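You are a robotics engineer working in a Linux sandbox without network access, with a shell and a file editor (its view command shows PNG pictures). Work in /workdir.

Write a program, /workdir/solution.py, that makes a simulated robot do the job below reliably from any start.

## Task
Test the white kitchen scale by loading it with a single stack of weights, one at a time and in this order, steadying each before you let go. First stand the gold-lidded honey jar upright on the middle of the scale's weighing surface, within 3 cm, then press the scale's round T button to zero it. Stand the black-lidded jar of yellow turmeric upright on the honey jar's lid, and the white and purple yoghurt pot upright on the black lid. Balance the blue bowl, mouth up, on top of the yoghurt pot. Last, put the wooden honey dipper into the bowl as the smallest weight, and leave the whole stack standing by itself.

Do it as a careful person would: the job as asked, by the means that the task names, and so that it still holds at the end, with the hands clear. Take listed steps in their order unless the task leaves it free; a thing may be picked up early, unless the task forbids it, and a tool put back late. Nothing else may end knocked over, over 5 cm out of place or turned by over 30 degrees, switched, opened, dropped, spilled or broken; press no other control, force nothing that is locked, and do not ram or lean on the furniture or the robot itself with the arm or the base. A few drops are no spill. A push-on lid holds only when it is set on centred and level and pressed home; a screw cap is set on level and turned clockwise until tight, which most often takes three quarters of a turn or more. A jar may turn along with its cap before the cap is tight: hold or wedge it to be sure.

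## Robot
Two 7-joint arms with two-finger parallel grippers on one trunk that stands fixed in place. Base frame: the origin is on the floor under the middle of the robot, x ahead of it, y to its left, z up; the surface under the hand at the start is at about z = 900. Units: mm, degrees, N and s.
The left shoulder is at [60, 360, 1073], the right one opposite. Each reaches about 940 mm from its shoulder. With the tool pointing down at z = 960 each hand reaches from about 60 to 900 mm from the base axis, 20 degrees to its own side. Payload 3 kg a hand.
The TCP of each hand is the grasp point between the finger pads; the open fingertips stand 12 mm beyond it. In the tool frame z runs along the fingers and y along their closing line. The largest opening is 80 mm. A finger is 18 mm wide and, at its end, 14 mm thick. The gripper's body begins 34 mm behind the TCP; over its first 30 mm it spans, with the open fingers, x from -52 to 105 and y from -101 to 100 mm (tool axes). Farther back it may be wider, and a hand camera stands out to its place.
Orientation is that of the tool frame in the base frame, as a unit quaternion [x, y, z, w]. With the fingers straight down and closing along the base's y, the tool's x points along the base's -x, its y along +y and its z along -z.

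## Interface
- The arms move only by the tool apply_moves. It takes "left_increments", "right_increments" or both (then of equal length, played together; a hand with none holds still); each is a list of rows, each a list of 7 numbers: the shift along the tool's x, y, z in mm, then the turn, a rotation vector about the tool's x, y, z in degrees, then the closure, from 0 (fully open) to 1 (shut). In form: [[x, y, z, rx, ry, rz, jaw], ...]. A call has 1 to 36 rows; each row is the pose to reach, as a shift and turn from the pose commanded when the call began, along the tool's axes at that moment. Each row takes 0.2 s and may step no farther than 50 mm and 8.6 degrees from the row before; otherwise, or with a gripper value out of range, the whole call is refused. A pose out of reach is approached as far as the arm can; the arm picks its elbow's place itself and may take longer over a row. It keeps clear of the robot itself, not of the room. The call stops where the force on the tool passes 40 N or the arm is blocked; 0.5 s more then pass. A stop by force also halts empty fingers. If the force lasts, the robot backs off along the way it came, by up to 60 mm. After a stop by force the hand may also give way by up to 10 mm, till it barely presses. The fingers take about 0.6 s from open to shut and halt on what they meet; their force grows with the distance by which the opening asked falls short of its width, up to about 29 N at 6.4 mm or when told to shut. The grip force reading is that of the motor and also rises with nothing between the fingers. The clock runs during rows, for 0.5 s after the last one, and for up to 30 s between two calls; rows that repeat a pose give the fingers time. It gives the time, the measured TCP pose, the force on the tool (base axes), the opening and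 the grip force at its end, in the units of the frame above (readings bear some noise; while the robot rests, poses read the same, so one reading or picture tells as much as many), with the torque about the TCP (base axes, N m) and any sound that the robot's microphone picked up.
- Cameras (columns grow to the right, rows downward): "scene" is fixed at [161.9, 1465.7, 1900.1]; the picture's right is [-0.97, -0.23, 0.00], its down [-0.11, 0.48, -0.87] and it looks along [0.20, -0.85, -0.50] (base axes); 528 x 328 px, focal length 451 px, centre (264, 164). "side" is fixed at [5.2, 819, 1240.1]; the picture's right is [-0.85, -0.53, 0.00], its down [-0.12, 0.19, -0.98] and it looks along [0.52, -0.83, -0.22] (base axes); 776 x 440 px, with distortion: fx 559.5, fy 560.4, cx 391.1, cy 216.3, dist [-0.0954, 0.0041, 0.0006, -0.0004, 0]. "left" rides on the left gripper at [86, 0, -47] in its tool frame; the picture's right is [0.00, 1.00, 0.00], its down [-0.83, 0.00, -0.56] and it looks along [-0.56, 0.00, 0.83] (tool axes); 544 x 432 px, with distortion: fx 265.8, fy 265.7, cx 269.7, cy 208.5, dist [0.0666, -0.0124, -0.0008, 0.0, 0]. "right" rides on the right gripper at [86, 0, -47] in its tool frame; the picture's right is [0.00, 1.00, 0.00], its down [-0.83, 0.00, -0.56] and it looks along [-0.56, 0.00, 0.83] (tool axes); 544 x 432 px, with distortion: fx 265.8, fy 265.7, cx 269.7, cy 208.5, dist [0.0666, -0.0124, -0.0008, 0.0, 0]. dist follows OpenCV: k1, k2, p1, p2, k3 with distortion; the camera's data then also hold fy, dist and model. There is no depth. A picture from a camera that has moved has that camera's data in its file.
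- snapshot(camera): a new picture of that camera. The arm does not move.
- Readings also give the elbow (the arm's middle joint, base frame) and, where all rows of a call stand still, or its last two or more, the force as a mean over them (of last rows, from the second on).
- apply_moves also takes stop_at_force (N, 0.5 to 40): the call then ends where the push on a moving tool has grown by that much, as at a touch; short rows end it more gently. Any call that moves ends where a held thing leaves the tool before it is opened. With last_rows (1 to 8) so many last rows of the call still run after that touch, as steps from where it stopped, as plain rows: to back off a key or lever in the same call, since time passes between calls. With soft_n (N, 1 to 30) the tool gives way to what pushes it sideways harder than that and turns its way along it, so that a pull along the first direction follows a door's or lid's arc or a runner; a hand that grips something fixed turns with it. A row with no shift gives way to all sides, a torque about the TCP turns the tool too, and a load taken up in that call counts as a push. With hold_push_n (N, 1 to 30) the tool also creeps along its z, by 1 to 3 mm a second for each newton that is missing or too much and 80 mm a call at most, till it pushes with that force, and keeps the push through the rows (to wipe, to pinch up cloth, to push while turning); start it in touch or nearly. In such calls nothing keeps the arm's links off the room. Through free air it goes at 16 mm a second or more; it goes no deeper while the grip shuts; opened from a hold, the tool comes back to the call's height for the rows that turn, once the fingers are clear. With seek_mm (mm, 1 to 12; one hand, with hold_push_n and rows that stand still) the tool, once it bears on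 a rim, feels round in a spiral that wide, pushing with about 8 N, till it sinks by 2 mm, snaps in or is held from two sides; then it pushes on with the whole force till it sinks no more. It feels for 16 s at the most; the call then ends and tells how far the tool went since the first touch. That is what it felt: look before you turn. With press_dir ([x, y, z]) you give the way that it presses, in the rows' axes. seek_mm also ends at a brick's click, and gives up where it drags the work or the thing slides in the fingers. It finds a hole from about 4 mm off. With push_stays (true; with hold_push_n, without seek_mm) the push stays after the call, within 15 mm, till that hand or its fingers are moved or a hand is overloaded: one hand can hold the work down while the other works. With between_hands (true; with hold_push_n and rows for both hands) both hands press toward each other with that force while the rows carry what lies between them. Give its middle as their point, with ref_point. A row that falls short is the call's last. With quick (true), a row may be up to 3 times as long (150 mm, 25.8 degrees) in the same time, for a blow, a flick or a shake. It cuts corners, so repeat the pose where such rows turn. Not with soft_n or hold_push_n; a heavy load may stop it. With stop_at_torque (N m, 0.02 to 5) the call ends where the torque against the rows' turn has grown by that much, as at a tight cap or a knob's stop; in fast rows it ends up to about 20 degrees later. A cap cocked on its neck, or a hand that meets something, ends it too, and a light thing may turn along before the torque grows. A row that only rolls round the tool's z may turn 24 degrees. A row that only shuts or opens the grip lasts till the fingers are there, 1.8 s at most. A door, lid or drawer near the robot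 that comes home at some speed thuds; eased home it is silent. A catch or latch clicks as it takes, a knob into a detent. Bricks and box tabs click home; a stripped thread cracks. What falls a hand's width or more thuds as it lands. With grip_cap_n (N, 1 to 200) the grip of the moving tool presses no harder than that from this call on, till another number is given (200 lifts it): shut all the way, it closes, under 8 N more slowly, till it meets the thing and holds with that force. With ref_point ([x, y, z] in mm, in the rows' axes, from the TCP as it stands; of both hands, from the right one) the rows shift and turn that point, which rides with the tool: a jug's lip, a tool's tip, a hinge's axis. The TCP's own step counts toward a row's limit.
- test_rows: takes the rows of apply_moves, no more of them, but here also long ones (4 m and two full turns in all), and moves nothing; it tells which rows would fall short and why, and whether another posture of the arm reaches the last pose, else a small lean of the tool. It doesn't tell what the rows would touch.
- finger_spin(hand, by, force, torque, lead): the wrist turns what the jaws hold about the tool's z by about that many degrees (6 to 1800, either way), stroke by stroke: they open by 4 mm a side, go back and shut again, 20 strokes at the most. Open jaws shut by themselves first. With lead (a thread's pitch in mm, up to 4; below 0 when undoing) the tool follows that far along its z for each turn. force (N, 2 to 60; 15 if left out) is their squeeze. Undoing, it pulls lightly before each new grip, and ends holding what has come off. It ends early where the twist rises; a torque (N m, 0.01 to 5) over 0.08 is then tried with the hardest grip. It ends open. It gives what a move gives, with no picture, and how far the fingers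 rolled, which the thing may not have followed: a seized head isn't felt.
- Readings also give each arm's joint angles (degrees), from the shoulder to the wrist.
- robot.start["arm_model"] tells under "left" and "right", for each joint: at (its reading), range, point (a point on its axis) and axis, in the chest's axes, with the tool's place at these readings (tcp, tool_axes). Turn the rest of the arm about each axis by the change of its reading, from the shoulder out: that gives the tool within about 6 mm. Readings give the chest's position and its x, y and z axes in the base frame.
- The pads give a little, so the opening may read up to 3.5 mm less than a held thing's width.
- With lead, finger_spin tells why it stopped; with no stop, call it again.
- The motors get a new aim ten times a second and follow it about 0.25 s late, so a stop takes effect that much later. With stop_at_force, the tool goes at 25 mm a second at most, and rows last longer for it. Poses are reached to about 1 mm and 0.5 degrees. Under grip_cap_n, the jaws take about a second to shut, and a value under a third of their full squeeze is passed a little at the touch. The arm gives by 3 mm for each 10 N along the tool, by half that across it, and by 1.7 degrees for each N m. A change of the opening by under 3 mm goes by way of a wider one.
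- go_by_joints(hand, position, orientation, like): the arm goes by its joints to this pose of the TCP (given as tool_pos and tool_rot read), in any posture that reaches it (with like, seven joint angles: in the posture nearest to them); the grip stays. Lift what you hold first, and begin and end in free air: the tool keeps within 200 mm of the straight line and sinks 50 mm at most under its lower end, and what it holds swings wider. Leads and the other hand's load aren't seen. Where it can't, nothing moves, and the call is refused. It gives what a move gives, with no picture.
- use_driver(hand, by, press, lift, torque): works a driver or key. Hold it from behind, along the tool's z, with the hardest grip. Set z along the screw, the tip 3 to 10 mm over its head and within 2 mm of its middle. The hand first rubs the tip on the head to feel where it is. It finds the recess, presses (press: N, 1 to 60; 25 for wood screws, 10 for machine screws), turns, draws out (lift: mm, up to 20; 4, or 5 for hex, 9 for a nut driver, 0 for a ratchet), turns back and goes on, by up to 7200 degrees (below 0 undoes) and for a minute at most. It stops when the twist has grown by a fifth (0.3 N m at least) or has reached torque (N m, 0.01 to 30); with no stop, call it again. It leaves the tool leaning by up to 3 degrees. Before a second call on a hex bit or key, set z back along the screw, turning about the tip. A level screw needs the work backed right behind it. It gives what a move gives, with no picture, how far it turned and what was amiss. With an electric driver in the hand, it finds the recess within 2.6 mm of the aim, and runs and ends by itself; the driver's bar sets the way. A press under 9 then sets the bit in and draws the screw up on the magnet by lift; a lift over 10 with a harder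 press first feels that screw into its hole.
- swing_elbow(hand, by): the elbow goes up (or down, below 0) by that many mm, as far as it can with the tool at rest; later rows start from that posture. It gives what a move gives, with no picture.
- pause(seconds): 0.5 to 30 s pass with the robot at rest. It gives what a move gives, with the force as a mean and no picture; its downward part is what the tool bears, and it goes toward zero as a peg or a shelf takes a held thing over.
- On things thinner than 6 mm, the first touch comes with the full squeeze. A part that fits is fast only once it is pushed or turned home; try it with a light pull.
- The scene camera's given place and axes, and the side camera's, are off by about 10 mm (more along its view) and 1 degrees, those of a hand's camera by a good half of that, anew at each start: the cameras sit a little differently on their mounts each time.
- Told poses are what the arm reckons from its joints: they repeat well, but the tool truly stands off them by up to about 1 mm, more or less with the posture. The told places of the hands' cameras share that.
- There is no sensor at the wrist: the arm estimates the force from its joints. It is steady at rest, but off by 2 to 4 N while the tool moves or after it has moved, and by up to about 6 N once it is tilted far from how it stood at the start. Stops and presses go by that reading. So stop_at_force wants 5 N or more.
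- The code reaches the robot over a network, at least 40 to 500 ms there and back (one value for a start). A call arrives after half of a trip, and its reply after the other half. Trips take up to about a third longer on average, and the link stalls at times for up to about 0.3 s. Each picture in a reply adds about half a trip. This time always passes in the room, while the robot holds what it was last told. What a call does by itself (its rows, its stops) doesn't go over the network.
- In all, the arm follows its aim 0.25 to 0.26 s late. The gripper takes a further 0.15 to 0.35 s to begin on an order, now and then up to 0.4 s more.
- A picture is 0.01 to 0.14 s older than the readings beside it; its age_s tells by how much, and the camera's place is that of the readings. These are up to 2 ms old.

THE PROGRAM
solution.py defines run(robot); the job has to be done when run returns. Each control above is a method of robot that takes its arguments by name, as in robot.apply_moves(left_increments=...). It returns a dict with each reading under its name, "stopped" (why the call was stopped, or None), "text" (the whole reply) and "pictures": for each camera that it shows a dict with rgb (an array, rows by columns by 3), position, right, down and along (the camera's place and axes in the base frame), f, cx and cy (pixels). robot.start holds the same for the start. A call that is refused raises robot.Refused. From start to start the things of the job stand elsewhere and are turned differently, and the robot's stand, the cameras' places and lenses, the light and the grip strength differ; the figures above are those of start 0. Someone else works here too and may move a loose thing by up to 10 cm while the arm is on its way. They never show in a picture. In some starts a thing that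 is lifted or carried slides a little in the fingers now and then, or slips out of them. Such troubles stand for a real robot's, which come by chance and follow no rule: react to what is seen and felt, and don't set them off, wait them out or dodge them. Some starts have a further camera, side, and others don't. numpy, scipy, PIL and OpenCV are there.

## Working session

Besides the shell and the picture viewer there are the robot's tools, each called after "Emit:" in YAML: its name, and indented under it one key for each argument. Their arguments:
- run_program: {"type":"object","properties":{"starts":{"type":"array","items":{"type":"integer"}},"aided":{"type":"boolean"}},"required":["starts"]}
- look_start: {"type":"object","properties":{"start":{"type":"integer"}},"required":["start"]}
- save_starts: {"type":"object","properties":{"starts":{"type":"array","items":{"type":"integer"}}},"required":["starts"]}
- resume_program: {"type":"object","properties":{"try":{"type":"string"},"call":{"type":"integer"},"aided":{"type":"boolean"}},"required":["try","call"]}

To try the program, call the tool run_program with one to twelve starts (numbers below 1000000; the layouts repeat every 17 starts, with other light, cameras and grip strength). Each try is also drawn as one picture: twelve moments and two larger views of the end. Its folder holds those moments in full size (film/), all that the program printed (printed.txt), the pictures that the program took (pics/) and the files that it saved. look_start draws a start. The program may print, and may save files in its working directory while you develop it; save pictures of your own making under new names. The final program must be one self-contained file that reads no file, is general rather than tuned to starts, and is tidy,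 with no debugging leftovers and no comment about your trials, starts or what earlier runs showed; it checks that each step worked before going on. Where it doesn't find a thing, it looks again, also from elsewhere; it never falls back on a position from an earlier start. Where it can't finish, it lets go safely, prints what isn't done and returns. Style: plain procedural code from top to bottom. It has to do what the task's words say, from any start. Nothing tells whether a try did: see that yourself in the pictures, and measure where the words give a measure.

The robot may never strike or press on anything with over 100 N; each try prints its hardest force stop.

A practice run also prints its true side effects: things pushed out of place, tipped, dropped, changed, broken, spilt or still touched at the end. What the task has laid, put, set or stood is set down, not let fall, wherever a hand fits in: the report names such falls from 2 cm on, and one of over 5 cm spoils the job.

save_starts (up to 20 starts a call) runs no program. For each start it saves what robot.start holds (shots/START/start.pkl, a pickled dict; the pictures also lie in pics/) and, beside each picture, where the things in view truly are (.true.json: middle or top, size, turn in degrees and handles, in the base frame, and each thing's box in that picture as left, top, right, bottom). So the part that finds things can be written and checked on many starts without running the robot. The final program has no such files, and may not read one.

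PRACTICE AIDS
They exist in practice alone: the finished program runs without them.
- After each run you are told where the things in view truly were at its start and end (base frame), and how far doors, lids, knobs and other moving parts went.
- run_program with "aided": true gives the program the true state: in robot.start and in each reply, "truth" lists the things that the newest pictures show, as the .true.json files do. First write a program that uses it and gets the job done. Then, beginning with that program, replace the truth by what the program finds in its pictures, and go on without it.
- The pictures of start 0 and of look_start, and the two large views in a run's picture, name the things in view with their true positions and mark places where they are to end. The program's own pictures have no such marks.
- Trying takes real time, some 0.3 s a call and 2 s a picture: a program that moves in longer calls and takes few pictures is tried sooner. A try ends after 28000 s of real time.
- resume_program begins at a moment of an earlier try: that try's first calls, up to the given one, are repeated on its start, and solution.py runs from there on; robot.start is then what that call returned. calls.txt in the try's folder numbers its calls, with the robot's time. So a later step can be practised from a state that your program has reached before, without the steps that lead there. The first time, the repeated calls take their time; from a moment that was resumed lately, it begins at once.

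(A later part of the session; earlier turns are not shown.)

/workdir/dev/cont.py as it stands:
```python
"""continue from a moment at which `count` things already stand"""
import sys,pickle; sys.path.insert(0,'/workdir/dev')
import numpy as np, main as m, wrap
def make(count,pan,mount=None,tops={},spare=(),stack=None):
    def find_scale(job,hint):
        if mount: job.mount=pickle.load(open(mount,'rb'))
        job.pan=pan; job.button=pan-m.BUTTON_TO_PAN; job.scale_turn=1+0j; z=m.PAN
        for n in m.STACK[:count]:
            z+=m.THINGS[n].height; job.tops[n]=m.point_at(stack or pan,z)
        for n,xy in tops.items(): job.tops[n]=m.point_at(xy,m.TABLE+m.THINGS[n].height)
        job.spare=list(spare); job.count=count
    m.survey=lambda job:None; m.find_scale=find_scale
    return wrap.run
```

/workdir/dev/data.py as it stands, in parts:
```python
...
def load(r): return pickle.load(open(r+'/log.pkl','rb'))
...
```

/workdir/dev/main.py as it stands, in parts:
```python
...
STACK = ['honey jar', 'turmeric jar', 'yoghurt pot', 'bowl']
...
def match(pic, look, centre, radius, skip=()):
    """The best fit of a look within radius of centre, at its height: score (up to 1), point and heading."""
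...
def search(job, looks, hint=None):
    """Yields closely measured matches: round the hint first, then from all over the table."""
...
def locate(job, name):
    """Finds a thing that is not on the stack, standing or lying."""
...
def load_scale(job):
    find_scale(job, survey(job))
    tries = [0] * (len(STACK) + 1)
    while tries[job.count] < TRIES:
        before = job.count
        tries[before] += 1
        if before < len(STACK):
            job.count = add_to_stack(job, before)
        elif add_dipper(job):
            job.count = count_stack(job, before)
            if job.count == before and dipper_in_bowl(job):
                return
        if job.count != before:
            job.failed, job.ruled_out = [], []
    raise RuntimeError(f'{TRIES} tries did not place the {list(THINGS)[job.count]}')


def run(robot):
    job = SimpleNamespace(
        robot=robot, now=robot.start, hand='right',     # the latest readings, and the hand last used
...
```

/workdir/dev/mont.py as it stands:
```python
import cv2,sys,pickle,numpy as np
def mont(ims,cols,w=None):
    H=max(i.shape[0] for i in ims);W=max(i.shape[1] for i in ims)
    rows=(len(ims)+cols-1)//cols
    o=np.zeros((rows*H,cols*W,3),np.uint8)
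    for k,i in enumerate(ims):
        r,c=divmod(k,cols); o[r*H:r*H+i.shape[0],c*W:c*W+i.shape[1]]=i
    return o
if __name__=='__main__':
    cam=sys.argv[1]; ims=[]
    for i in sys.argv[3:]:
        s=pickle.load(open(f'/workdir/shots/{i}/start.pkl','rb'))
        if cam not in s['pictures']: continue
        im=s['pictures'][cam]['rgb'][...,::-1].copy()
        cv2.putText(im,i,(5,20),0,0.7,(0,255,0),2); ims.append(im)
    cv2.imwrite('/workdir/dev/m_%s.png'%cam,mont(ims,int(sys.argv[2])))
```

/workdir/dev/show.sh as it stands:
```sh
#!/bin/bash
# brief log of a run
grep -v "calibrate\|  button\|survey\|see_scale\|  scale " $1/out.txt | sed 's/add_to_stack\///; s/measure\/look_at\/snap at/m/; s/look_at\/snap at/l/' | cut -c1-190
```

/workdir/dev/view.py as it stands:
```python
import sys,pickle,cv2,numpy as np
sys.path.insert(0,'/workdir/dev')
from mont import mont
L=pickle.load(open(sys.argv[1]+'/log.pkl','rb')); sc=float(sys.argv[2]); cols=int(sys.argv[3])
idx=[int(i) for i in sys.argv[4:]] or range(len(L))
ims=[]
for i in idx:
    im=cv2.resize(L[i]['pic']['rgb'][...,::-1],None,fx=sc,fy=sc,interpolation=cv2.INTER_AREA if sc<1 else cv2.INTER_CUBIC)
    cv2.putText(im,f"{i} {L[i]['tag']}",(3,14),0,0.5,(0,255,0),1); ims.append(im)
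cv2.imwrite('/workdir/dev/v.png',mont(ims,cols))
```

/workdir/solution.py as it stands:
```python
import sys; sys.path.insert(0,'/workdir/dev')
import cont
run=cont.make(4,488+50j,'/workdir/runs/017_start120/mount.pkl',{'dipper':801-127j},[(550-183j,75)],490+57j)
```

Emit:
resume_program:
  try: "runs/020_start120"
  call: 389
  aided: true

```text
start 120: the program ran to its end; ended at 909 s after 190 calls; force stops 0; side effects: yoghurt tipped; yoghurt was dropped, not set down; bowl was dropped, not set down; spare honey was dropped, not set down; turmeric jar was dropped, not set down; dipper was dropped, not set down; picture: runs/021_start120/film.png
truly, at the start (base frame, mm): honey jar middle [337.0, -388.0, 948.0], turned 175.0 degrees; kitchen scale pan top [488.0, 50.0, 918.0], turned -90.0 degrees; turmeric jar middle [617.0, 196.0, 943.0], turned -144.0 degrees; lid middle [337.0, -388.0, 992.0], turned 175.0 degrees; yoghurt pot middle [369.0, 286.0, 934.0], turned -123.0 degrees; black jar lid middle [617.0, 196.0, 982.0], turned -144.0 degrees; cereal bowl middle [550.0, -183.0, 934.0], turned -90.0 degrees; honey dipper middle [827.0, -98.0, 908.0], turned -132.0 degrees; glass mug middle [698.0, -450.0, 961.0], turned -125.0 degrees; tea strainer middle [565.0, -450.0, 924.0], turned 82.0 degrees; lid middle [920.0, -440.0, 1085.0], turned -100.0 degrees; cooktop plus key middle [578.0, 476.0, 958.0], slid to -0.0 (shut 0.0, open 2.0); wooden spoon middle [680.0, 365.0, 908.0], turned 2.0 degrees; cooktop minus key middle [578.0, 527.0, 958.0], slid to -0.0 (shut 0.0, open 2.0); glass milk bottle middle [920.0, -440.0, 994.0], turned -100.0 degrees; glass mug middle [790.0, 38.0, 969.0], turned -90.0 degrees
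truly, at the end (base frame, mm): honey jar middle [350.0, -350.0, 948.0], turned -177.0 degrees; kitchen scale pan top [488.0, 50.0, 918.0], turned -90.0 degrees; kitchen scale tare button middle [384.0, -5.0, 919.0], slid to -0.0 (shut 0.0, open 2.0); turmeric jar middle [488.0, 69.0, 961.0], turned -59.0 degrees; lid middle [350.0, -350.0, 992.0], turned -177.0 degrees; yoghurt pot middle [374.0, -185.0, 930.0], turned 112.0 degrees; black jar lid middle [488.0, 69.0, 1000.0], turned -59.0 degrees; cereal bowl middle [442.0, -82.0, 935.0], turned -6.0 degrees; honey dipper middle [448.0, -94.0, 933.0], turned 107.0 degrees; cooktop plus key middle [578.0, 476.0, 958.0], slid to -0.0 (shut 0.0, open 2.0); cooktop minus key middle [578.0, 527.0, 958.0], slid to -0.0 (shut 0.0, open 2.0); tea strainer middle [565.0, -450.0, 924.0], turned 82.0 degrees; teaspoon middle [350.0, -600.0, 907.0], turned -90.0 degrees
truly, parts that move: cooktop plus key slides from 0 (shut) to 2 (open) mm: -0 at the start, -0 to -0 on the way, -0 at the end; cooktop minus key slides from 0 (shut) to 2 (open) mm: -0 at the start, -0 to -0 on the way, -0 at the end; kitchen scale tare button slides from 0 (shut) to 2 (open) mm: -0 at the start, -0 to 1.6 on the way, -0 at the end; top drawer unit drawer slides from 0 (shut) to 475 (open) mm: 0 at the start, 0 to 0 on the way, 0 at the end; tea cupboard drawer slides from 0 (shut) to 475 (open) mm: 0 at the start, 0 to 0 on the way, 0 at the end; second drawer unit drawer slides from 0 (shut) to 475 (open) mm: 0 at the start, 0 to 0 on the way, 0 at the end
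```

```bash
cd /workdir; r=$(ls -d runs/* | tail -1); echo $r; dev/show.sh $r | head -50; python3 - <<E
import pickle,numpy as np
np.set_printoptions(precision=0,suppress=True,linewidth=200)
for l in pickle.load(open('$r/log.pkl','rb')): print(np.array(l['r']['right_joint angles']))
E
python3 dev/view.py $r 0.6 4
```

```text
runs/021_start120
[1] measure/look_at/choose/park right [ 778.8 -123.7 1079.2] w 80.1 F [1.1, -0.9, -1.0]  
[3] measure/look_at/choose/park right [ 350.  -400.5 1289.9] w 80.1 F [2.5, 0.8, -0.6]  
[6] snap #0 right search/m [ 764.8 -131.8 1137.9]
      dipper 0.89 [ 801.8 -126.8  911. ] -131 err [ 0.2 -0.5]
[10] snap #1 right fetch_dipper/take/still_there/snap at [ 802.2 -126.9  987.3]
      dipper 0.88 [ 802.  -125.9  911. ] -133 err [0.5 0.3]
[12] add_dipper/fetch_dipper/take/grip right [ 801.5 -126.6  916.4] w 21.1 F [-1.5, -0.2, -1.3]  
[15] SHORT right [ 517.1 -194.9  938.    19.9  -15.     0. ] -> [ 519.1 -194.7  943.9   19.8  -15.8    1.3]
the dipper could not be set down; putting it back
[21] fetch_dipper/give_up_load/let_go/grip right [ 802.2 -127.1  916.3] w 47.9 F [-0.1, 0.1, -1.8]  
[26] snap #2 right search/m [ 766.4 -132.3 1139.3]
      dipper 0.88 [ 800.3 -127.6  911. ] -133 err [-0.8 -1.7]
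[30] snap #3 right fetch_dipper/take/still_there/snap at [ 800.6 -127.3  988. ]
      dipper 0.82 [ 801.5 -125.8  911. ] -135 err [0.4 0.1]
[32] add_dipper/fetch_dipper/take/grip right [ 800.5 -127.8  915.8] w 21.1 F [0.3, -0.2, -0.4]  
[36] fetch_dipper/set_down/touch_down/glide right [ 517.3 -194.5  933.2] w 21.1 F [0.2, -0.9, 0.7] touch 
[37] fetch_dipper/set_down/touch_down/glide right [ 517.4 -194.5  932.6] w 21.1 F [0.1, -1.5, -2.1] touch 
[39] add_dipper/fetch_dipper/let_go/grip right [ 517.  -194.   932.3] w 48.1 F [-0.7, -1.4, -1.6]  
[44] snap #4 right search/m [ 581.  -183.5 1077.7]
      dipper 0.63 [ 525.1 -205.   911. ] -154 err [-0.7 -0.4] tilt 78
[48] snap #5 right add_dipper/take/still_there/snap at [ 551.7 -190.7  978.4]
      dipper 0.48 [ 526.3 -204.   911. ] -155 err [0.4 0.6] tilt 78
[49] add_dipper/take/glide right [ 552.2 -191.6  930.9] w 40.1 F [0.7, 0.0, 4.5] touch 
[50] add_dipper/take/let_go/grip right [ 551.8 -191.7  930.9] w 40.0 F [2.4, 0.0, 4.9]  
no grip on the dipper; looking again
[55] snap #6 right search/m [ 588.6 -194.2 1077.2]
      dipper 0.78 [ 525.6 -204.4  911. ] -154 err [-0.3  0.2] tilt 78
[60] snap #7 right add_dipper/take/still_there/snap at [ 551.5 -191.6  978.1]
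      dipper 0.49 [ 523.4 -205.4  911. ] -154 err [-2.5 -0.7] tilt 78
[62] add_dipper/take/grip right [ 551.7 -191.6  913.4] w 8.2 F [-0.2, -0.3, 0.4]  
[68] add_dipper/let_go/grip right [ 495.    61.5 1218.3] w 23.0 F [0.8, -1.0, -0.7]  thud
[73] snap #8 right count_stack/m [ 473.2   51.5 1367.3]
      bowl 0.42 [ 512.    18.1 1242. ]  err [ 70.  100.1]
[76] snap #9 right count_stack/m [ 473.6   61.7 1367.4]
      bowl 0.33 [ 520.1   56.8 1242. ]  err [ 78.1 138.8]
[79] snap #10 right count_stack/m [ 497.3   60.4 1300.7]
      yoghurt pot 0.00 [ 490.   57. 1174.]  err [116. 242.] tilt 83
[82] snap #11 right count_stack/m [ 524.9   45.4 1298.6]
      yoghurt pot 0.00 [ 489.4   60.1 1174. ]  err [115.4 245.1] tilt 83
[85] snap #12 right count_stack/m [ 457.6   43.5 1333.4]
      turmeric jar 0.52 [ 453.2   55.4 1106.5]  err [-34.8 -13.6]
[89] snap #13 right count_stack/m [ 477.5   66.2 1279.7]
      turmeric jar 0.59 [ 467.8   48.7 1106.5]  err [-20.2 -20.3]
[94] snap #14 right count_stack/m [ 492.1   59.2 1280.3]
      turmeric jar 0.59 [ 473.5   46.4 1106.5]  err [-14.5 -22.6]
[98] snap #15 right count_stack/m [ 480.9   45.4 1338.3]
      turmeric jar 0.56 [ 463.4   72.8 1106.5]  err [-24.6   3.8]
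[102] snap #16 right count_stack/m [ 488.9   65.5 1279.4]
      turmeric jar 0.61 [ 463.3   79.9 1106.5]  err [-24.7  10.9]
[106] snap #17 right count_stack/m [ 487.8   49.7 1317.4]
[15. 42.  7. 47. -5. 92. 11.]
[  5.  41.  15.  76.  -2.  51. -33.]
[15. 42.  6. 47. -4. 91. 10.]
[  6.  40.  14.  78.  -2.  50. -31.]
[ 4. 13. 16. 98. -0. 89. 10.]
[  3.   2.  16. 131.  -1.  47.  -7.]
[ 3. 14. 14. 98. -0. 89.  9.]
[   6.    2.   12.  131.   -1.   47. -186.]
[25.  4. 23. 72. -7. 93. 25.]
[ 32.  12.  23.  61. -17. 103.  67.]
[ 25.  15.  24.  66.  -6. 100.  25.]
[ 26.  24.  19.  53.   1. 110.  62.]
[ 25.   8.  24.  70.  -3. 103.  25.]
[ 24.  21.  29.  60.  -6. 110.  27.]
[ 24.  23.  28.  57.  -6. 112.  26.]
[ 25.  20.  24.  52.   1. 114.  66.]
[ 24.  17.  23.  66.   2. 103.  63.]
[ 27.  26.  27.  45.  -7. 120.  28.]
[ 25.  19.  22.  57.   2. 110.  64.]
[22. -1. 24. 84.  0. 96. 24.]
[ 25.  20.  22.  56.   2. 110.  66.]
[ 27.  23.  27.  47.  -6. 121.  28.]
[ -2. -31.  -2. 114.  -3. 117.  -5.]
[ -2. -31.  -2. 114.  -3. 117.  -5.]
[  3.  -7.   7.  98.   2. 109.   4.]
[ -0. -22.   2. 133.   1.  90.  -0.]
[ -1. -23.   2. 133.   1.  90.  -0.]
[-10. -38.   3. 145.   7.  82.  30.]
[ -0. -23.   2. 127.   0.  96.   0.]
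[  4.  -7.   6.  98.   2. 109.   4.]
[  3.  22.   5.  60.  -1. 108.   5.]
[  6. -11.   9. 123.   3.  88.   5.]
[ 5. 26.  7. 75. -1. 99.  6.]
[ 28.  20.  19.  58.   1. 122.  24.]
[  5. -32.  -7. 114.  -4. 117.  -2.]
[ 17. -40.  24. 140.   9.  58.  18.]
[  4. -31.  -7. 114.  -4. 117.  -2.]
[10. 33. -1. 66.  1. 81.  4.]
[25. 31.  4. 73. -6. 64. 17.]
[ 10. -32. -11. 115.  -6. 117.  -0.]
[ 10. -32. -11. 115.  -6. 117.  -0.]
[ 10. -32. -11. 115.  -6. 117.  -0.]
```

View /workdir/dev/v.png

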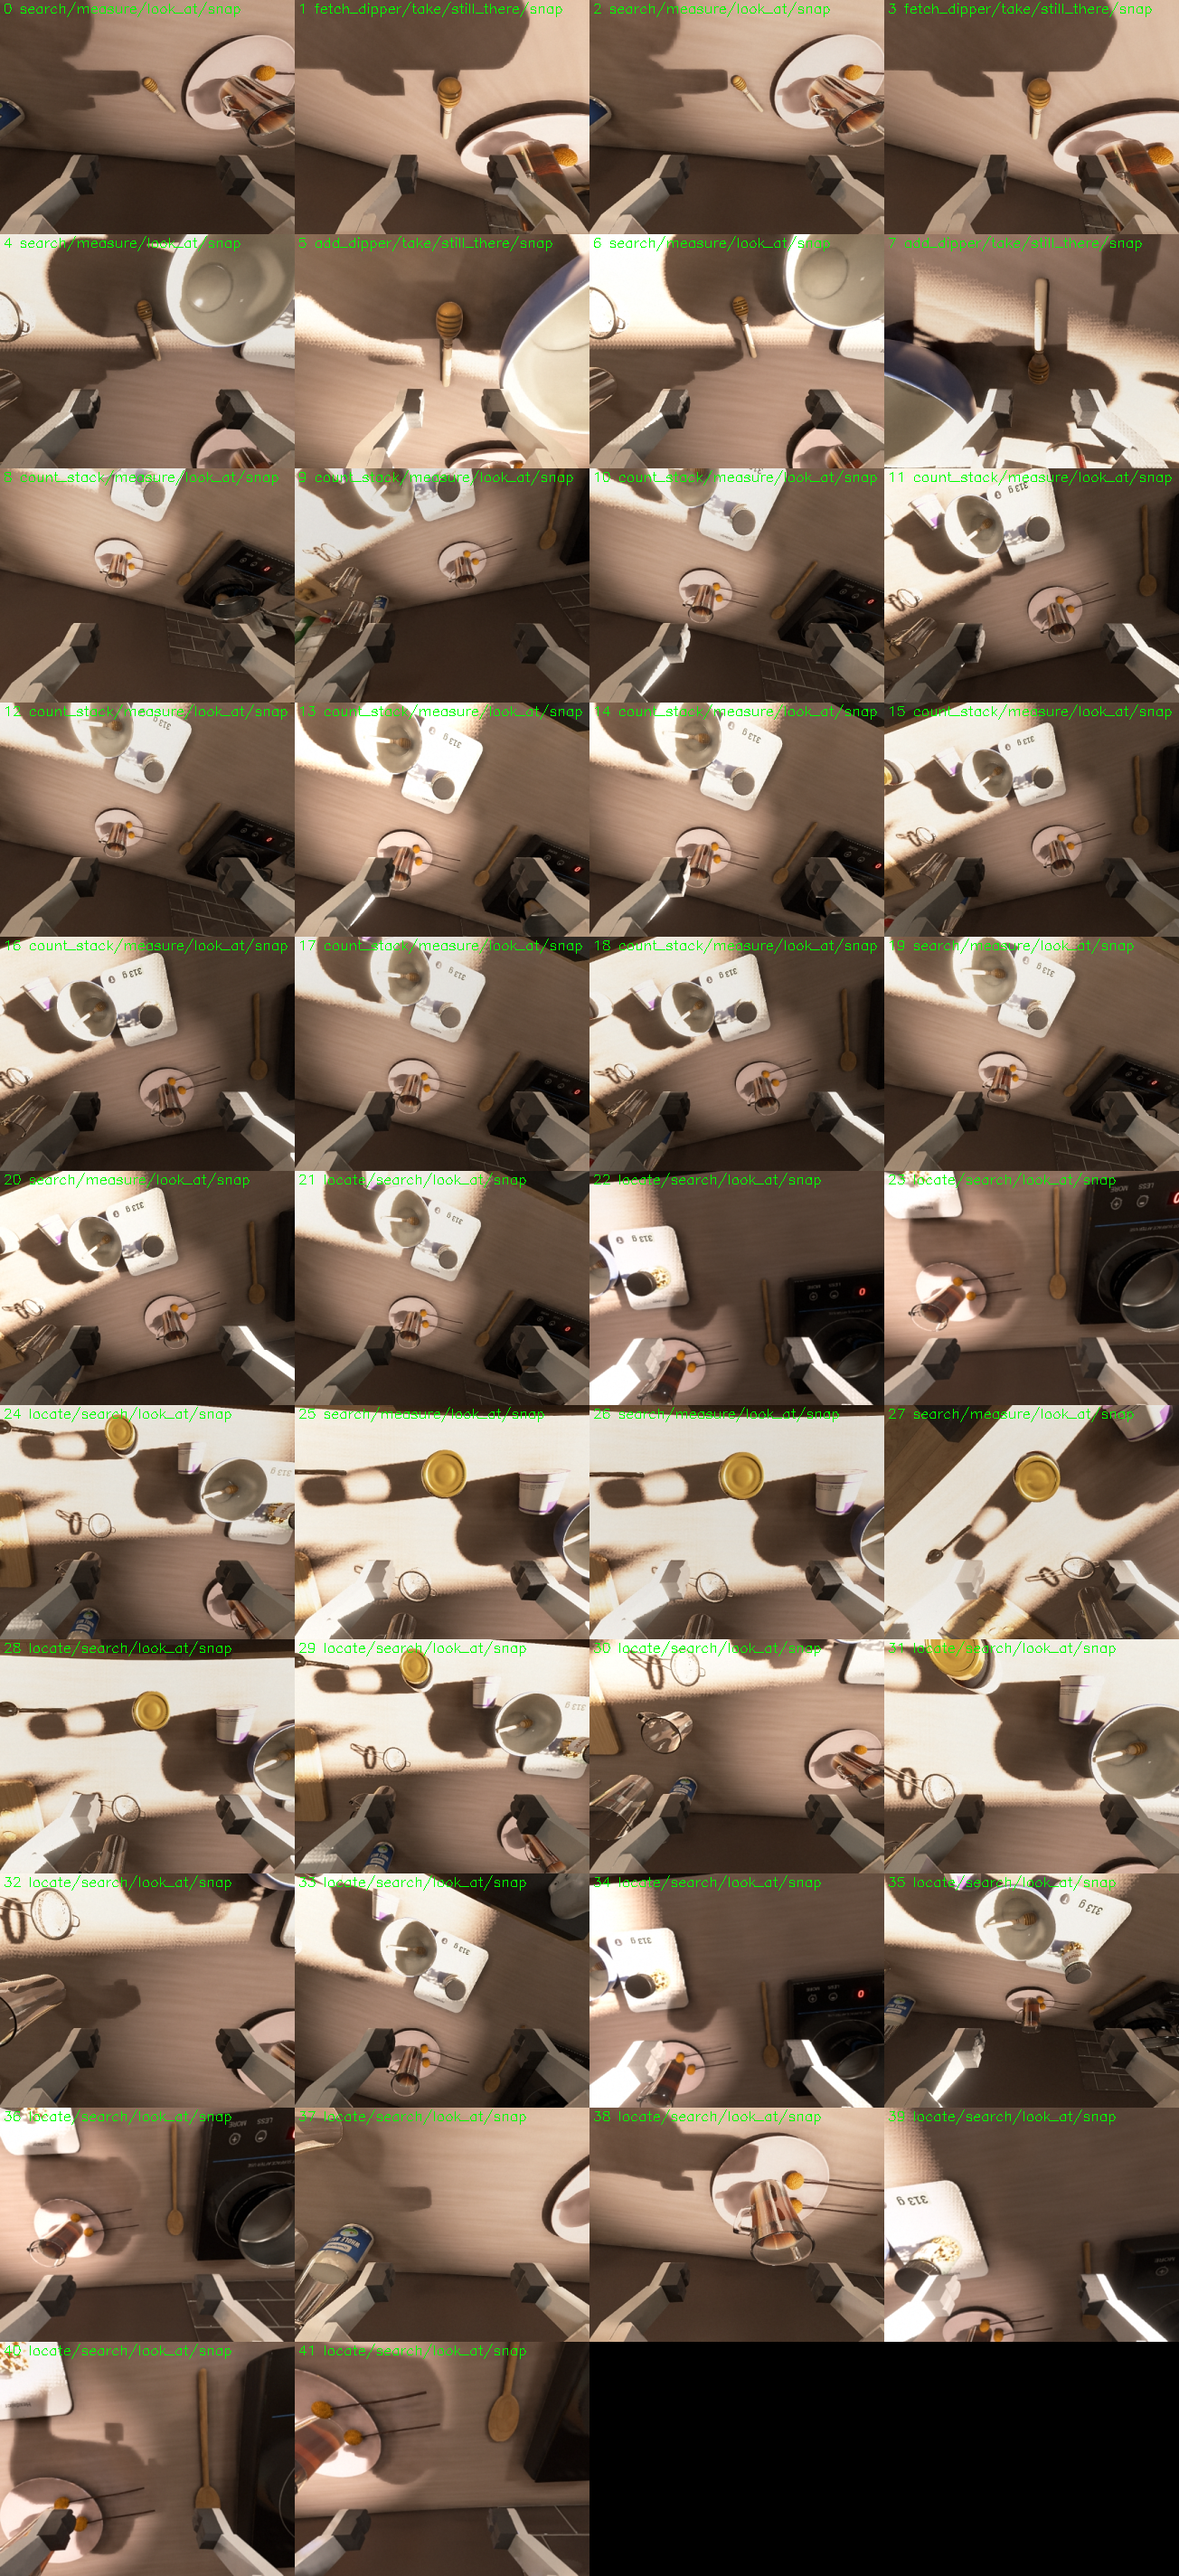

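```bash
cd /workdir; python3 - <<'E'
s=open('dev/main.py').read()
def rep(a,b,n=1):
    global s
    assert s.count(a)==n,(a,s.count(a)); s=s.replace(a,b)
rep('''        if job.count != before:
            job.failed, job.ruled_out = [], []
''','''        if job.count != before:
            job.failed, job.ruled_out = [], []
        if job.count < before:
            print('part of the stack has come down; looking for it')
            for name in STACK[job.count:before + 1]:
                locate(job, name)
''')
open('dev/main.py','w').write(s)
E
echo "import sys; sys.path.insert(0,'/workdir/dev')
from wrap import run" > solution.py
cat > dev/sum.py <<'E'
"""one line per run: how the end state measures up (reads the wrapper's log)"""
import sys,re,glob
for r in sorted(sum([glob.glob(a) for a in sys.argv[1:]],[])):
    t=open(r+'/out.txt').read().splitlines()
    odd=[x[:150] for x in t if re.search('SHORT|no grip|slipped|could not|not finished|lies on|Traceback|thud|out of reach|come down|stopped|/park ',x)]
    off=re.findall(r'stands ([\d.]+) mm','\n'.join(t))
    sc={}
    for i,x in enumerate(t):
        k=re.match(r'      ([a-z ]+) ([\d.]+) \[.*err \[ *([-\d.]+) +([-\d.]+)',x)
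        if k and abs(float(k[3]))+abs(float(k[4]))<14 and not k[1].startswith('lying'): sc.setdefault(k[1][:3]+k[1][6:9],[]).append(float(k[2]))
    print(r[5:],t[-2][:4],t[-1][:12],'off',' '.join(off),'| min',' '.join(f'{k}{min(v):.2f}' for k,v in sc.items()),'| snaps',sum('] snap' in x for x in t))
    for x in odd[:10]: print('     ',x)
E
```

```text
(no output)
```

Emit:
run_program:
  starts: [100,120,7,13,118,123]
  aided: true

```text
start 100: the program ran to its end; ended at 334 s after 196 calls; force stops 0; side effects: none; picture: runs/022_start100/film.png
truly, at the start (base frame, mm): honey jar middle [505.0, -195.0, 948.0], turned -47.0 degrees; kitchen scale pan top [588.0, 50.0, 918.0], turned -90.0 degrees; kitchen scale tare button middle [484.0, -5.0, 919.0], slid to -0.0 (shut 0.0, open 2.0); turmeric jar middle [614.0, 209.0, 943.0], turned -57.0 degrees; lid middle [505.0, -195.0, 992.0], turned -47.0 degrees; yoghurt pot middle [430.0, 308.0, 934.0], turned 109.0 degrees; black jar lid middle [614.0, 209.0, 982.0], turned -57.0 degrees; cereal bowl middle [650.0, -183.0, 934.0], turned -90.0 degrees; honey dipper middle [927.0, -98.0, 908.0], turned -132.0 degrees; tea strainer middle [665.0, -450.0, 924.0], turned 82.0 degrees; kitchen scale middle [570.0, 50.0, 909.0], turned -90.0 degrees; glass mug middle [798.0, -450.0, 961.0], turned -125.0 degrees; cooktop plus key middle [678.0, 476.0, 958.0], slid to -0.0 (shut 0.0, open 2.0)
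truly, at the end (base frame, mm): honey jar middle [588.0, 51.0, 966.0], turned -48.0 degrees; kitchen scale pan top [588.0, 50.0, 918.0], turned -90.0 degrees; kitchen scale tare button middle [484.0, -5.0, 919.0], slid to -0.0 (shut 0.0, open 2.0); turmeric jar middle [586.0, 50.0, 1060.0], turned -72.0 degrees; lid middle [588.0, 51.0, 1010.0], turned -48.0 degrees; yoghurt pot middle [585.0, 51.0, 1141.0], turned 110.0 degrees; black jar lid middle [586.0, 50.0, 1099.0], turned -72.0 degrees; cereal bowl middle [584.0, 51.0, 1208.0], turned -89.0 degrees; honey dipper middle [591.0, 56.0, 1205.0], turned -145.0 degrees
truly, parts that move: kitchen scale tare button slides from 0 (shut) to 2 (open) mm: -0 at the start, -0 to 1.4 on the way, -0 at the end; cooktop plus key slides from 0 (shut) to 2 (open) mm: -0 at the start, -0 to -0 on the way, -0 at the end; cooktop minus key slides from 0 (shut) to 2 (open) mm: -0 at the start, -0 to -0 on the way, -0 at the end; top drawer unit drawer slides from 0 (shut) to 475 (open) mm: 0 at the start, 0 to 0 on the way, 0 at the end; second drawer unit drawer slides from 0 (shut) to 475 (open) mm: 0 at the start, 0 to 0 on the way, 0 at the end; tea cupboard drawer slides from 0 (shut) to 475 (open) mm: 0 at the start, 0 to 0 on the way, 0 at the end; pan cupboard drawer slides from 0 (shut) to 475 (open) mm: 0 at the start, 0 to 0 on the way, 0 at the end

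start 120: the program ran to its end; ended at 444 s after 284 calls; force stops 0; side effects: none; picture: runs/022_start120/film.png
truly, at the start (base frame, mm): honey jar middle [337.0, -388.0, 948.0], turned 175.0 degrees; kitchen scale pan top [488.0, 50.0, 918.0], turned -90.0 degrees; turmeric jar middle [617.0, 196.0, 943.0], turned -144.0 degrees; lid middle [337.0, -388.0, 992.0], turned 175.0 degrees; yoghurt pot middle [369.0, 286.0, 934.0], turned -123.0 degrees; black jar lid middle [617.0, 196.0, 982.0], turned -144.0 degrees; cereal bowl middle [550.0, -183.0, 934.0], turned -90.0 degrees; honey dipper middle [827.0, -98.0, 908.0], turned -132.0 degrees; glass mug middle [698.0, -450.0, 961.0], turned -125.0 degrees; tea strainer middle [565.0, -450.0, 924.0], turned 82.0 degrees; lid middle [920.0, -440.0, 1085.0], turned -100.0 degrees; cooktop plus key middle [578.0, 476.0, 958.0], slid to -0.0 (shut 0.0, open 2.0); wooden spoon middle [680.0, 365.0, 908.0], turned 2.0 degrees; cooktop minus key middle [578.0, 527.0, 958.0], slid to -0.0 (shut 0.0, open 2.0); glass milk bottle middle [920.0, -440.0, 994.0], turned -100.0 degrees; glass mug middle [790.0, 38.0, 969.0], turned -90.0 degrees
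truly, at the end (base frame, mm): honey jar middle [489.0, 49.0, 966.0], turned 175.0 degrees; kitchen scale pan top [488.0, 50.0, 918.0], turned -90.0 degrees; kitchen scale tare button middle [384.0, -5.0, 919.0], slid to -0.0 (shut 0.0, open 2.0); turmeric jar middle [489.0, 51.0, 1060.0], turned -129.0 degrees; lid middle [489.0, 49.0, 1010.0], turned 175.0 degrees; yoghurt pot middle [488.0, 52.0, 1141.0], turned -122.0 degrees; black jar lid middle [489.0, 51.0, 1099.0], turned -129.0 degrees; cereal bowl middle [491.0, 57.0, 1208.0], turned -85.0 degrees; honey dipper middle [492.0, 58.0, 1205.0], turned -137.0 degrees; cooktop plus key middle [578.0, 476.0, 958.0], slid to -0.0 (shut 0.0, open 2.0); cooktop minus key middle [578.0, 527.0, 958.0], slid to -0.0 (shut 0.0, open 2.0); tea strainer middle [565.0, -450.0, 924.0], turned 82.0 degrees; teaspoon middle [350.0, -600.0, 907.0], turned -90.0 degrees
truly, parts that move: cooktop plus key slides from 0 (shut) to 2 (open) mm: -0 at the start, -0 to -0 on the way, -0 at the end; cooktop minus key slides from 0 (shut) to 2 (open) mm: -0 at the start, -0 to -0 on the way, -0 at the end; kitchen scale tare button slides from 0 (shut) to 2 (open) mm: -0 at the start, -0 to 1.6 on the way, -0 at the end; top drawer unit drawer slides from 0 (shut) to 475 (open) mm: 0 at the start, 0 to 0 on the way, 0 at the end; tea cupboard drawer slides from 0 (shut) to 475 (open) mm: 0 at the start, 0 to 0 on the way, 0 at the end; second drawer unit drawer slides from 0 (shut) to 475 (open) mm: 0 at the start, 0 to 0 on the way, 0 at the end; cooktop power key slides from 0 (shut) to 2 (open) mm: -0 at the start, -0 to -0 on the way, -0 at the end; pan cupboard drawer slides from 0 (shut) to 475 (open) mm: 0 at the start, 0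 to 0 on the way, 0 at the end

start 7: the program ran to its end; ended at 285 s after 184 calls; force stops 0; side effects: none; picture: runs/022_start7/film.png
truly, at the start (base frame, mm): honey jar middle [333.0, -185.0, 948.0], turned -109.0 degrees; kitchen scale pan top [488.0, 100.0, 918.0], turned -90.0 degrees; turmeric jar middle [427.0, 460.0, 943.0], turned -43.0 degrees; lid middle [333.0, -185.0, 992.0], turned -109.0 degrees; yoghurt pot middle [376.0, 250.0, 934.0], turned 85.0 degrees; black jar lid middle [427.0, 460.0, 982.0], turned -43.0 degrees; cereal bowl middle [550.0, -133.0, 934.0], turned -90.0 degrees; honey dipper middle [827.0, -48.0, 908.0], turned -132.0 degrees; cooktop plus key middle [578.0, 526.0, 958.0], slid to -0.0 (shut 0.0, open 2.0); wooden spoon middle [680.0, 415.0, 908.0], turned 2.0 degrees; kitchen scale middle [470.0, 100.0, 909.0], turned -90.0 degrees; cooktop minus key middle [578.0, 577.0, 958.0], slid to -0.0 (shut 0.0, open 2.0); dried flower middle [744.0, 204.0, 921.0], turned -90.0 degrees; glass mug middle [790.0, 88.0, 969.0], turned -90.0 degrees; dried flower middle [793.0, 225.0, 922.0], turned -90.0 degrees; tea strainer middle [565.0, -400.0, 924.0], turned 82.0 degrees
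truly, at the end (base frame, mm): honey jar middle [488.0, 102.0, 966.0], turned -108.0 degrees; kitchen scale pan top [488.0, 100.0, 918.0], turned -90.0 degrees; kitchen scale tare button middle [384.0, 45.0, 919.0], slid to -0.0 (shut 0.0, open 2.0); turmeric jar middle [487.0, 102.0, 1060.0], turned -43.0 degrees; lid middle [488.0, 102.0, 1010.0], turned -108.0 degrees; yoghurt pot middle [489.0, 102.0, 1141.0], turned 84.0 degrees; black jar lid middle [487.0, 102.0, 1099.0], turned -43.0 degrees; cereal bowl middle [485.0, 101.0, 1208.0], turned -88.0 degrees; honey dipper middle [486.0, 100.0, 1204.0], turned -131.0 degrees; teaspoon middle [350.0, -550.0, 907.0], turned -90.0 degrees; cooktop plus key middle [578.0, 526.0, 958.0], slid to -0.0 (shut 0.0, open 2.0); tea strainer middle [565.0, -400.0, 924.0], turned 82.0 degrees; cooktop minus key middle [578.0, 577.0, 958.0], slid to -0.0 (shut 0.0, open 2.0)
truly, parts that move: cooktop plus key slides from 0 (shut) to 2 (open) mm: -0 at the start, -0 to -0 on the way, -0 at the end; cooktop minus key slides from 0 (shut) to 2 (open) mm: -0 at the start, -0 to -0 on the way, -0 at the end; kitchen scale tare button slides from 0 (shut) to 2 (open) mm: -0 at the start, -0 to 1.5 on the way, -0 at the end; top drawer unit drawer slides from 0 (shut) to 475 (open) mm: 0 at the start, 0 to 0 on the way, 0 at the end; tea cupboard drawer slides from 0 (shut) to 475 (open) mm: 0 at the start, 0 to 0 on the way, 0 at the end; second drawer unit drawer slides from 0 (shut) to 475 (open) mm: 0 at the start, 0 to 0 on the way, 0 at the end; cooktop power key slides from 0 (shut) to 2 (open) mm: -0 at the start, -0 to -0 on the way, -0 at the end; pan cupboard drawer slides from 0 (shut) to 475 (open) mm: 0 at the start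, 0 to 0 on the way, 0 at the end

start 13: the program ran to its end; ended at 336 s after 181 calls; force stops 0; side effects: none; picture: runs/022_start13/film.png
truly, at the start (base frame, mm): honey jar middle [449.0, -395.0, 948.0], turned -8.0 degrees; kitchen scale pan top [588.0, -50.0, 918.0], turned -90.0 degrees; kitchen scale tare button middle [484.0, -105.0, 919.0], slid to -0.0 (shut 0.0, open 2.0); turmeric jar middle [545.0, 262.0, 943.0], turned -104.0 degrees; lid middle [449.0, -395.0, 992.0], turned -8.0 degrees; yoghurt pot middle [585.0, 95.0, 934.0], turned 154.0 degrees; black jar lid middle [545.0, 262.0, 982.0], turned -105.0 degrees; cereal bowl middle [650.0, -283.0, 934.0], turned -90.0 degrees; honey dipper middle [927.0, -198.0, 908.0], turned -132.0 degrees; kitchen scale middle [570.0, -50.0, 909.0], turned -90.0 degrees
truly, at the end (base frame, mm): honey jar middle [590.0, -50.0, 966.0], turned -7.0 degrees; kitchen scale pan top [588.0, -50.0, 918.0], turned -90.0 degrees; kitchen scale tare button middle [484.0, -105.0, 919.0], slid to -0.0 (shut 0.0, open 2.0); turmeric jar middle [589.0, -50.0, 1060.0], turned -104.0 degrees; lid middle [590.0, -50.0, 1010.0], turned -7.0 degrees; yoghurt pot middle [586.0, -49.0, 1141.0], turned -162.0 degrees; black jar lid middle [589.0, -50.0, 1099.0], turned -104.0 degrees; cereal bowl middle [586.0, -48.0, 1208.0], turned -88.0 degrees; honey dipper middle [590.0, -45.0, 1204.0], turned -148.0 degrees
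truly, parts that move: kitchen scale tare button slides from 0 (shut) to 2 (open) mm: -0 at the start, -0 to 1.6 on the way, -0 at the end; cooktop plus key slides from 0 (shut) to 2 (open) mm: -0 at the start, -0 to -0 on the way, -0 at the end; cooktop minus key slides from 0 (shut) to 2 (open) mm: -0 at the start, -0 to -0 on the way, -0 at the end; cooktop power key slides from 0 (shut) to 2 (open) mm: -0 at the start, -0 to -0 on the way, -0 at the end; top drawer unit drawer slides from 0 (shut) to 475 (open) mm: 0 at the start, 0 to 0 on the way, 0 at the end; tea cupboard drawer slides from 0 (shut) to 475 (open) mm: 0 at the start, 0 to 0 on the way, 0 at the end; second drawer unit drawer slides from 0 (shut) to 475 (open) mm: 0 at the start, 0 to 0 on the way, 0 at the end; pan cupboard drawer slides from 0 (shut) to 475 (open) mm: 0 at the start, 0 to 0 on the way, 0 at the end

start 118: the program ran to its end; ended at 341 s after 200 calls; force stops 0; side effects: none; picture: runs/022_start118/film.png
truly, at the start (base frame, mm): honey jar middle [353.0, -235.0, 948.0], turned 4.0 degrees; kitchen scale pan top [538.0, 50.0, 918.0], turned -90.0 degrees; kitchen scale tare button middle [434.0, -5.0, 919.0], slid to -0.0 (shut 0.0, open 2.0); turmeric jar middle [717.0, 202.0, 943.0], turned 85.0 degrees; lid middle [353.0, -235.0, 992.0], turned 4.0 degrees; yoghurt pot middle [421.0, 281.0, 934.0], turned 69.0 degrees; black jar lid middle [717.0, 202.0, 982.0], turned 85.0 degrees; cereal bowl middle [600.0, -183.0, 934.0], turned -90.0 degrees; honey dipper middle [877.0, -98.0, 908.0], turned -132.0 degrees; tea strainer middle [615.0, -450.0, 924.0], turned 82.0 degrees; glass mug middle [748.0, -450.0, 961.0], turned -125.0 degrees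; cooktop plus key middle [628.0, 476.0, 958.0], slid to -0.0 (shut 0.0, open 2.0); lid middle [970.0, -440.0, 1085.0], turned -100.0 degrees; cooktop minus key middle [628.0, 527.0, 958.0], slid to -0.0 (shut 0.0, open 2.0); wooden spoon middle [730.0, 365.0, 908.0], turned 2.0 degrees; glass milk bottle middle [970.0, -440.0, 994.0], turned -100.0 degrees
truly, at the end (base frame, mm): honey jar middle [539.0, 51.0, 966.0], turned 4.0 degrees; kitchen scale pan top [538.0, 50.0, 918.0], turned -90.0 degrees; kitchen scale tare button middle [434.0, -5.0, 919.0], slid to -0.0 (shut 0.0, open 2.0); turmeric jar middle [540.0, 51.0, 1060.0], turned 85.0 degrees; lid middle [539.0, 51.0, 1010.0], turned 4.0 degrees; yoghurt pot middle [541.0, 49.0, 1141.0], turned 69.0 degrees; black jar lid middle [540.0, 51.0, 1099.0], turned 85.0 degrees; cereal bowl middle [536.0, 52.0, 1208.0], turned -88.0 degrees; honey dipper middle [543.0, 58.0, 1206.0], turned -141.0 degrees; teaspoon middle [400.0, -600.0, 907.0], turned -90.0 degrees
truly, parts that move: kitchen scale tare button slides from 0 (shut) to 2 (open) mm: -0 at the start, -0 to 1.5 on the way, -0 at the end; cooktop plus key slides from 0 (shut) to 2 (open) mm: -0 at the start, -0 to -0 on the way, -0 at the end; cooktop minus key slides from 0 (shut) to 2 (open) mm: -0 at the start, -0 to -0 on the way, -0 at the end; top drawer unit drawer slides from 0 (shut) to 475 (open) mm: 0 at the start, 0 to 0 on the way, 0 at the end; tea cupboard drawer slides from 0 (shut) to 475 (open) mm: 0 at the start, 0 to 0 on the way, 0 at the end; second drawer unit drawer slides from 0 (shut) to 475 (open) mm: 0 at the start, 0 to 0 on the way, 0 at the end; pan cupboard drawer slides from 0 (shut) to 475 (open) mm: 0 at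 the start, 0 to 0 on the way, 0 at the end

start 123: the program ran to its end; ended at 263 s after 164 calls; force stops 0; side effects: none; picture: runs/022_start123/film.png
truly, at the start (base frame, mm): honey jar middle [358.0, -303.0, 948.0], turned 46.0 degrees; kitchen scale pan top [438.0, 50.0, 918.0], turned -90.0 degrees; kitchen scale tare button middle [334.0, -5.0, 919.0], slid to -0.0 (shut 0.0, open 2.0); turmeric jar middle [422.0, 375.0, 943.0], turned 151.0 degrees; lid middle [358.0, -303.0, 992.0], turned 46.0 degrees; yoghurt pot middle [301.0, 230.0, 934.0], turned 116.0 degrees; black jar lid middle [422.0, 375.0, 982.0], turned 151.0 degrees; cereal bowl middle [500.0, -183.0, 934.0], turned -90.0 degrees; honey dipper middle [777.0, -98.0, 908.0], turned -132.0 degrees; cooktop plus key middle [528.0, 476.0, 958.0], slid to -0.0 (shut 0.0, open 2.0); glass mug middle [648.0, -450.0, 961.0], turned -125.0 degrees; tea strainer middle [515.0, -450.0, 924.0], turned 82.0 degrees; wooden spoon middle [630.0, 365.0, 908.0], turned 2.0 degrees; cooktop minus key middle [528.0, 527.0, 958.0], slid to -0.0 (shut 0.0, open 2.0); glass mug middle [740.0, 38.0, 969.0], turned -90.0 degrees; lid middle [870.0, -440.0, 1085.0], turned -100.0 degrees
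truly, at the end (base frame, mm): honey jar middle [438.0, 52.0, 966.0], turned 47.0 degrees; kitchen scale pan top [438.0, 50.0, 918.0], turned -90.0 degrees; kitchen scale tare button middle [334.0, -5.0, 919.0], slid to -0.0 (shut 0.0, open 2.0); turmeric jar middle [436.0, 52.0, 1060.0], turned 151.0 degrees; lid middle [438.0, 52.0, 1010.0], turned 47.0 degrees; yoghurt pot middle [437.0, 54.0, 1141.0], turned 116.0 degrees; black jar lid middle [436.0, 52.0, 1099.0], turned 151.0 degrees; cereal bowl middle [437.0, 55.0, 1208.0], turned -87.0 degrees; honey dipper middle [437.0, 58.0, 1205.0], turned -132.0 degrees; cooktop plus key middle [528.0, 476.0, 958.0], slid to -0.0 (shut 0.0, open 2.0); tea strainer middle [515.0, -450.0, 924.0], turned 82.0 degrees; teaspoon middle [300.0, -600.0, 907.0], turned -90.0 degrees
truly, parts that move: kitchen scale tare button slides from 0 (shut) to 2 (open) mm: -0 at the start, -0 to 1.5 on the way, -0 at the end; cooktop plus key slides from 0 (shut) to 2 (open) mm: -0 at the start, -0 to -0 on the way, -0 at the end; cooktop minus key slides from 0 (shut) to 2 (open) mm: -0 at the start, -0 to -0 on the way, -0 at the end
```

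```bash
cd /workdir; python3 dev/sum.py 'runs/022*'
```

```text
022_start100 done clock 333.9  off 2.0 0.7 1.5 2.3 | min but0.90 honjar0.89 turic 0.97 yogt p0.94 bow0.80 dip0.76 dip in0.64 | snaps 42
      [176] add_dipper/choose/park right [ 350.1 -400.1 1290. ] w 80.0 F [-3.1, -1.1, 0.7]  
022_start118 done clock 341.2  off 1.7 1.3 2.4 2.8 | min but0.91 honjar0.75 turic 0.94 yogt p0.95 bow0.84 dip0.80 dip in0.66 | snaps 43
      [55] set_down/travel/<genexpr>/glide right [ 352.4 -236.  1104.5] w 0.0 F [2.1, -2.1, 0.7] stopped in row 8 (right hand): the held thing left the tool
      the honey jar slipped out of the fingers
022_start120 done clock 443.5  off 1.4 1.4 1.8 4.3 | min but0.85 honjar0.89 turic 0.51 yogt p0.96 bow0.81 dip0.71 dip in0.58 | snaps 62
      [93] set_down/travel/<genexpr>/glide left [ 618.5  196.2 1121.8] w 0.0 F [-2.9, -0.3, -1.7] stopped in row 10 (left hand): the held thing left the too
      the turmeric jar slipped out of the fingers
      the turmeric jar lies on its side; standing it up
      [164] measure/look_at/choose/park right [ 349.2 -399.1 1291. ] w 79.2 F [2.3, 2.4, -1.2]  
      no grip on the turmeric jar; looking again
      no grip on the yoghurt pot; looking again
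022_start123 done clock 263.4  off 2.3 1.9 2.3 4.5 | min but0.91 honjar0.85 turic 0.92 yogt p0.94 bow0.80 dip0.86 dip in0.59 | snaps 37
022_start13 done clock 335.7  off 1.2 0.9 1.2 2.4 | min but0.92 honjar0.94 turic 0.94 yogt p0.95 bow0.76 dip0.87 dip in0.70 | snaps 39
      [20] SHORT left [ 511.  -180.8 1106.4  -70.    20.     0. ] -> [ 494.1 -160.7 1106.2  -70.1   20.4   -0.1]
022_start7 done clock 284.5  off 2.9 0.6 2.9 3.1 | min but0.93 honjar0.85 turic 0.80 yogt p0.96 bow0.82 dip0.85 dip in0.76 | snaps 40
```

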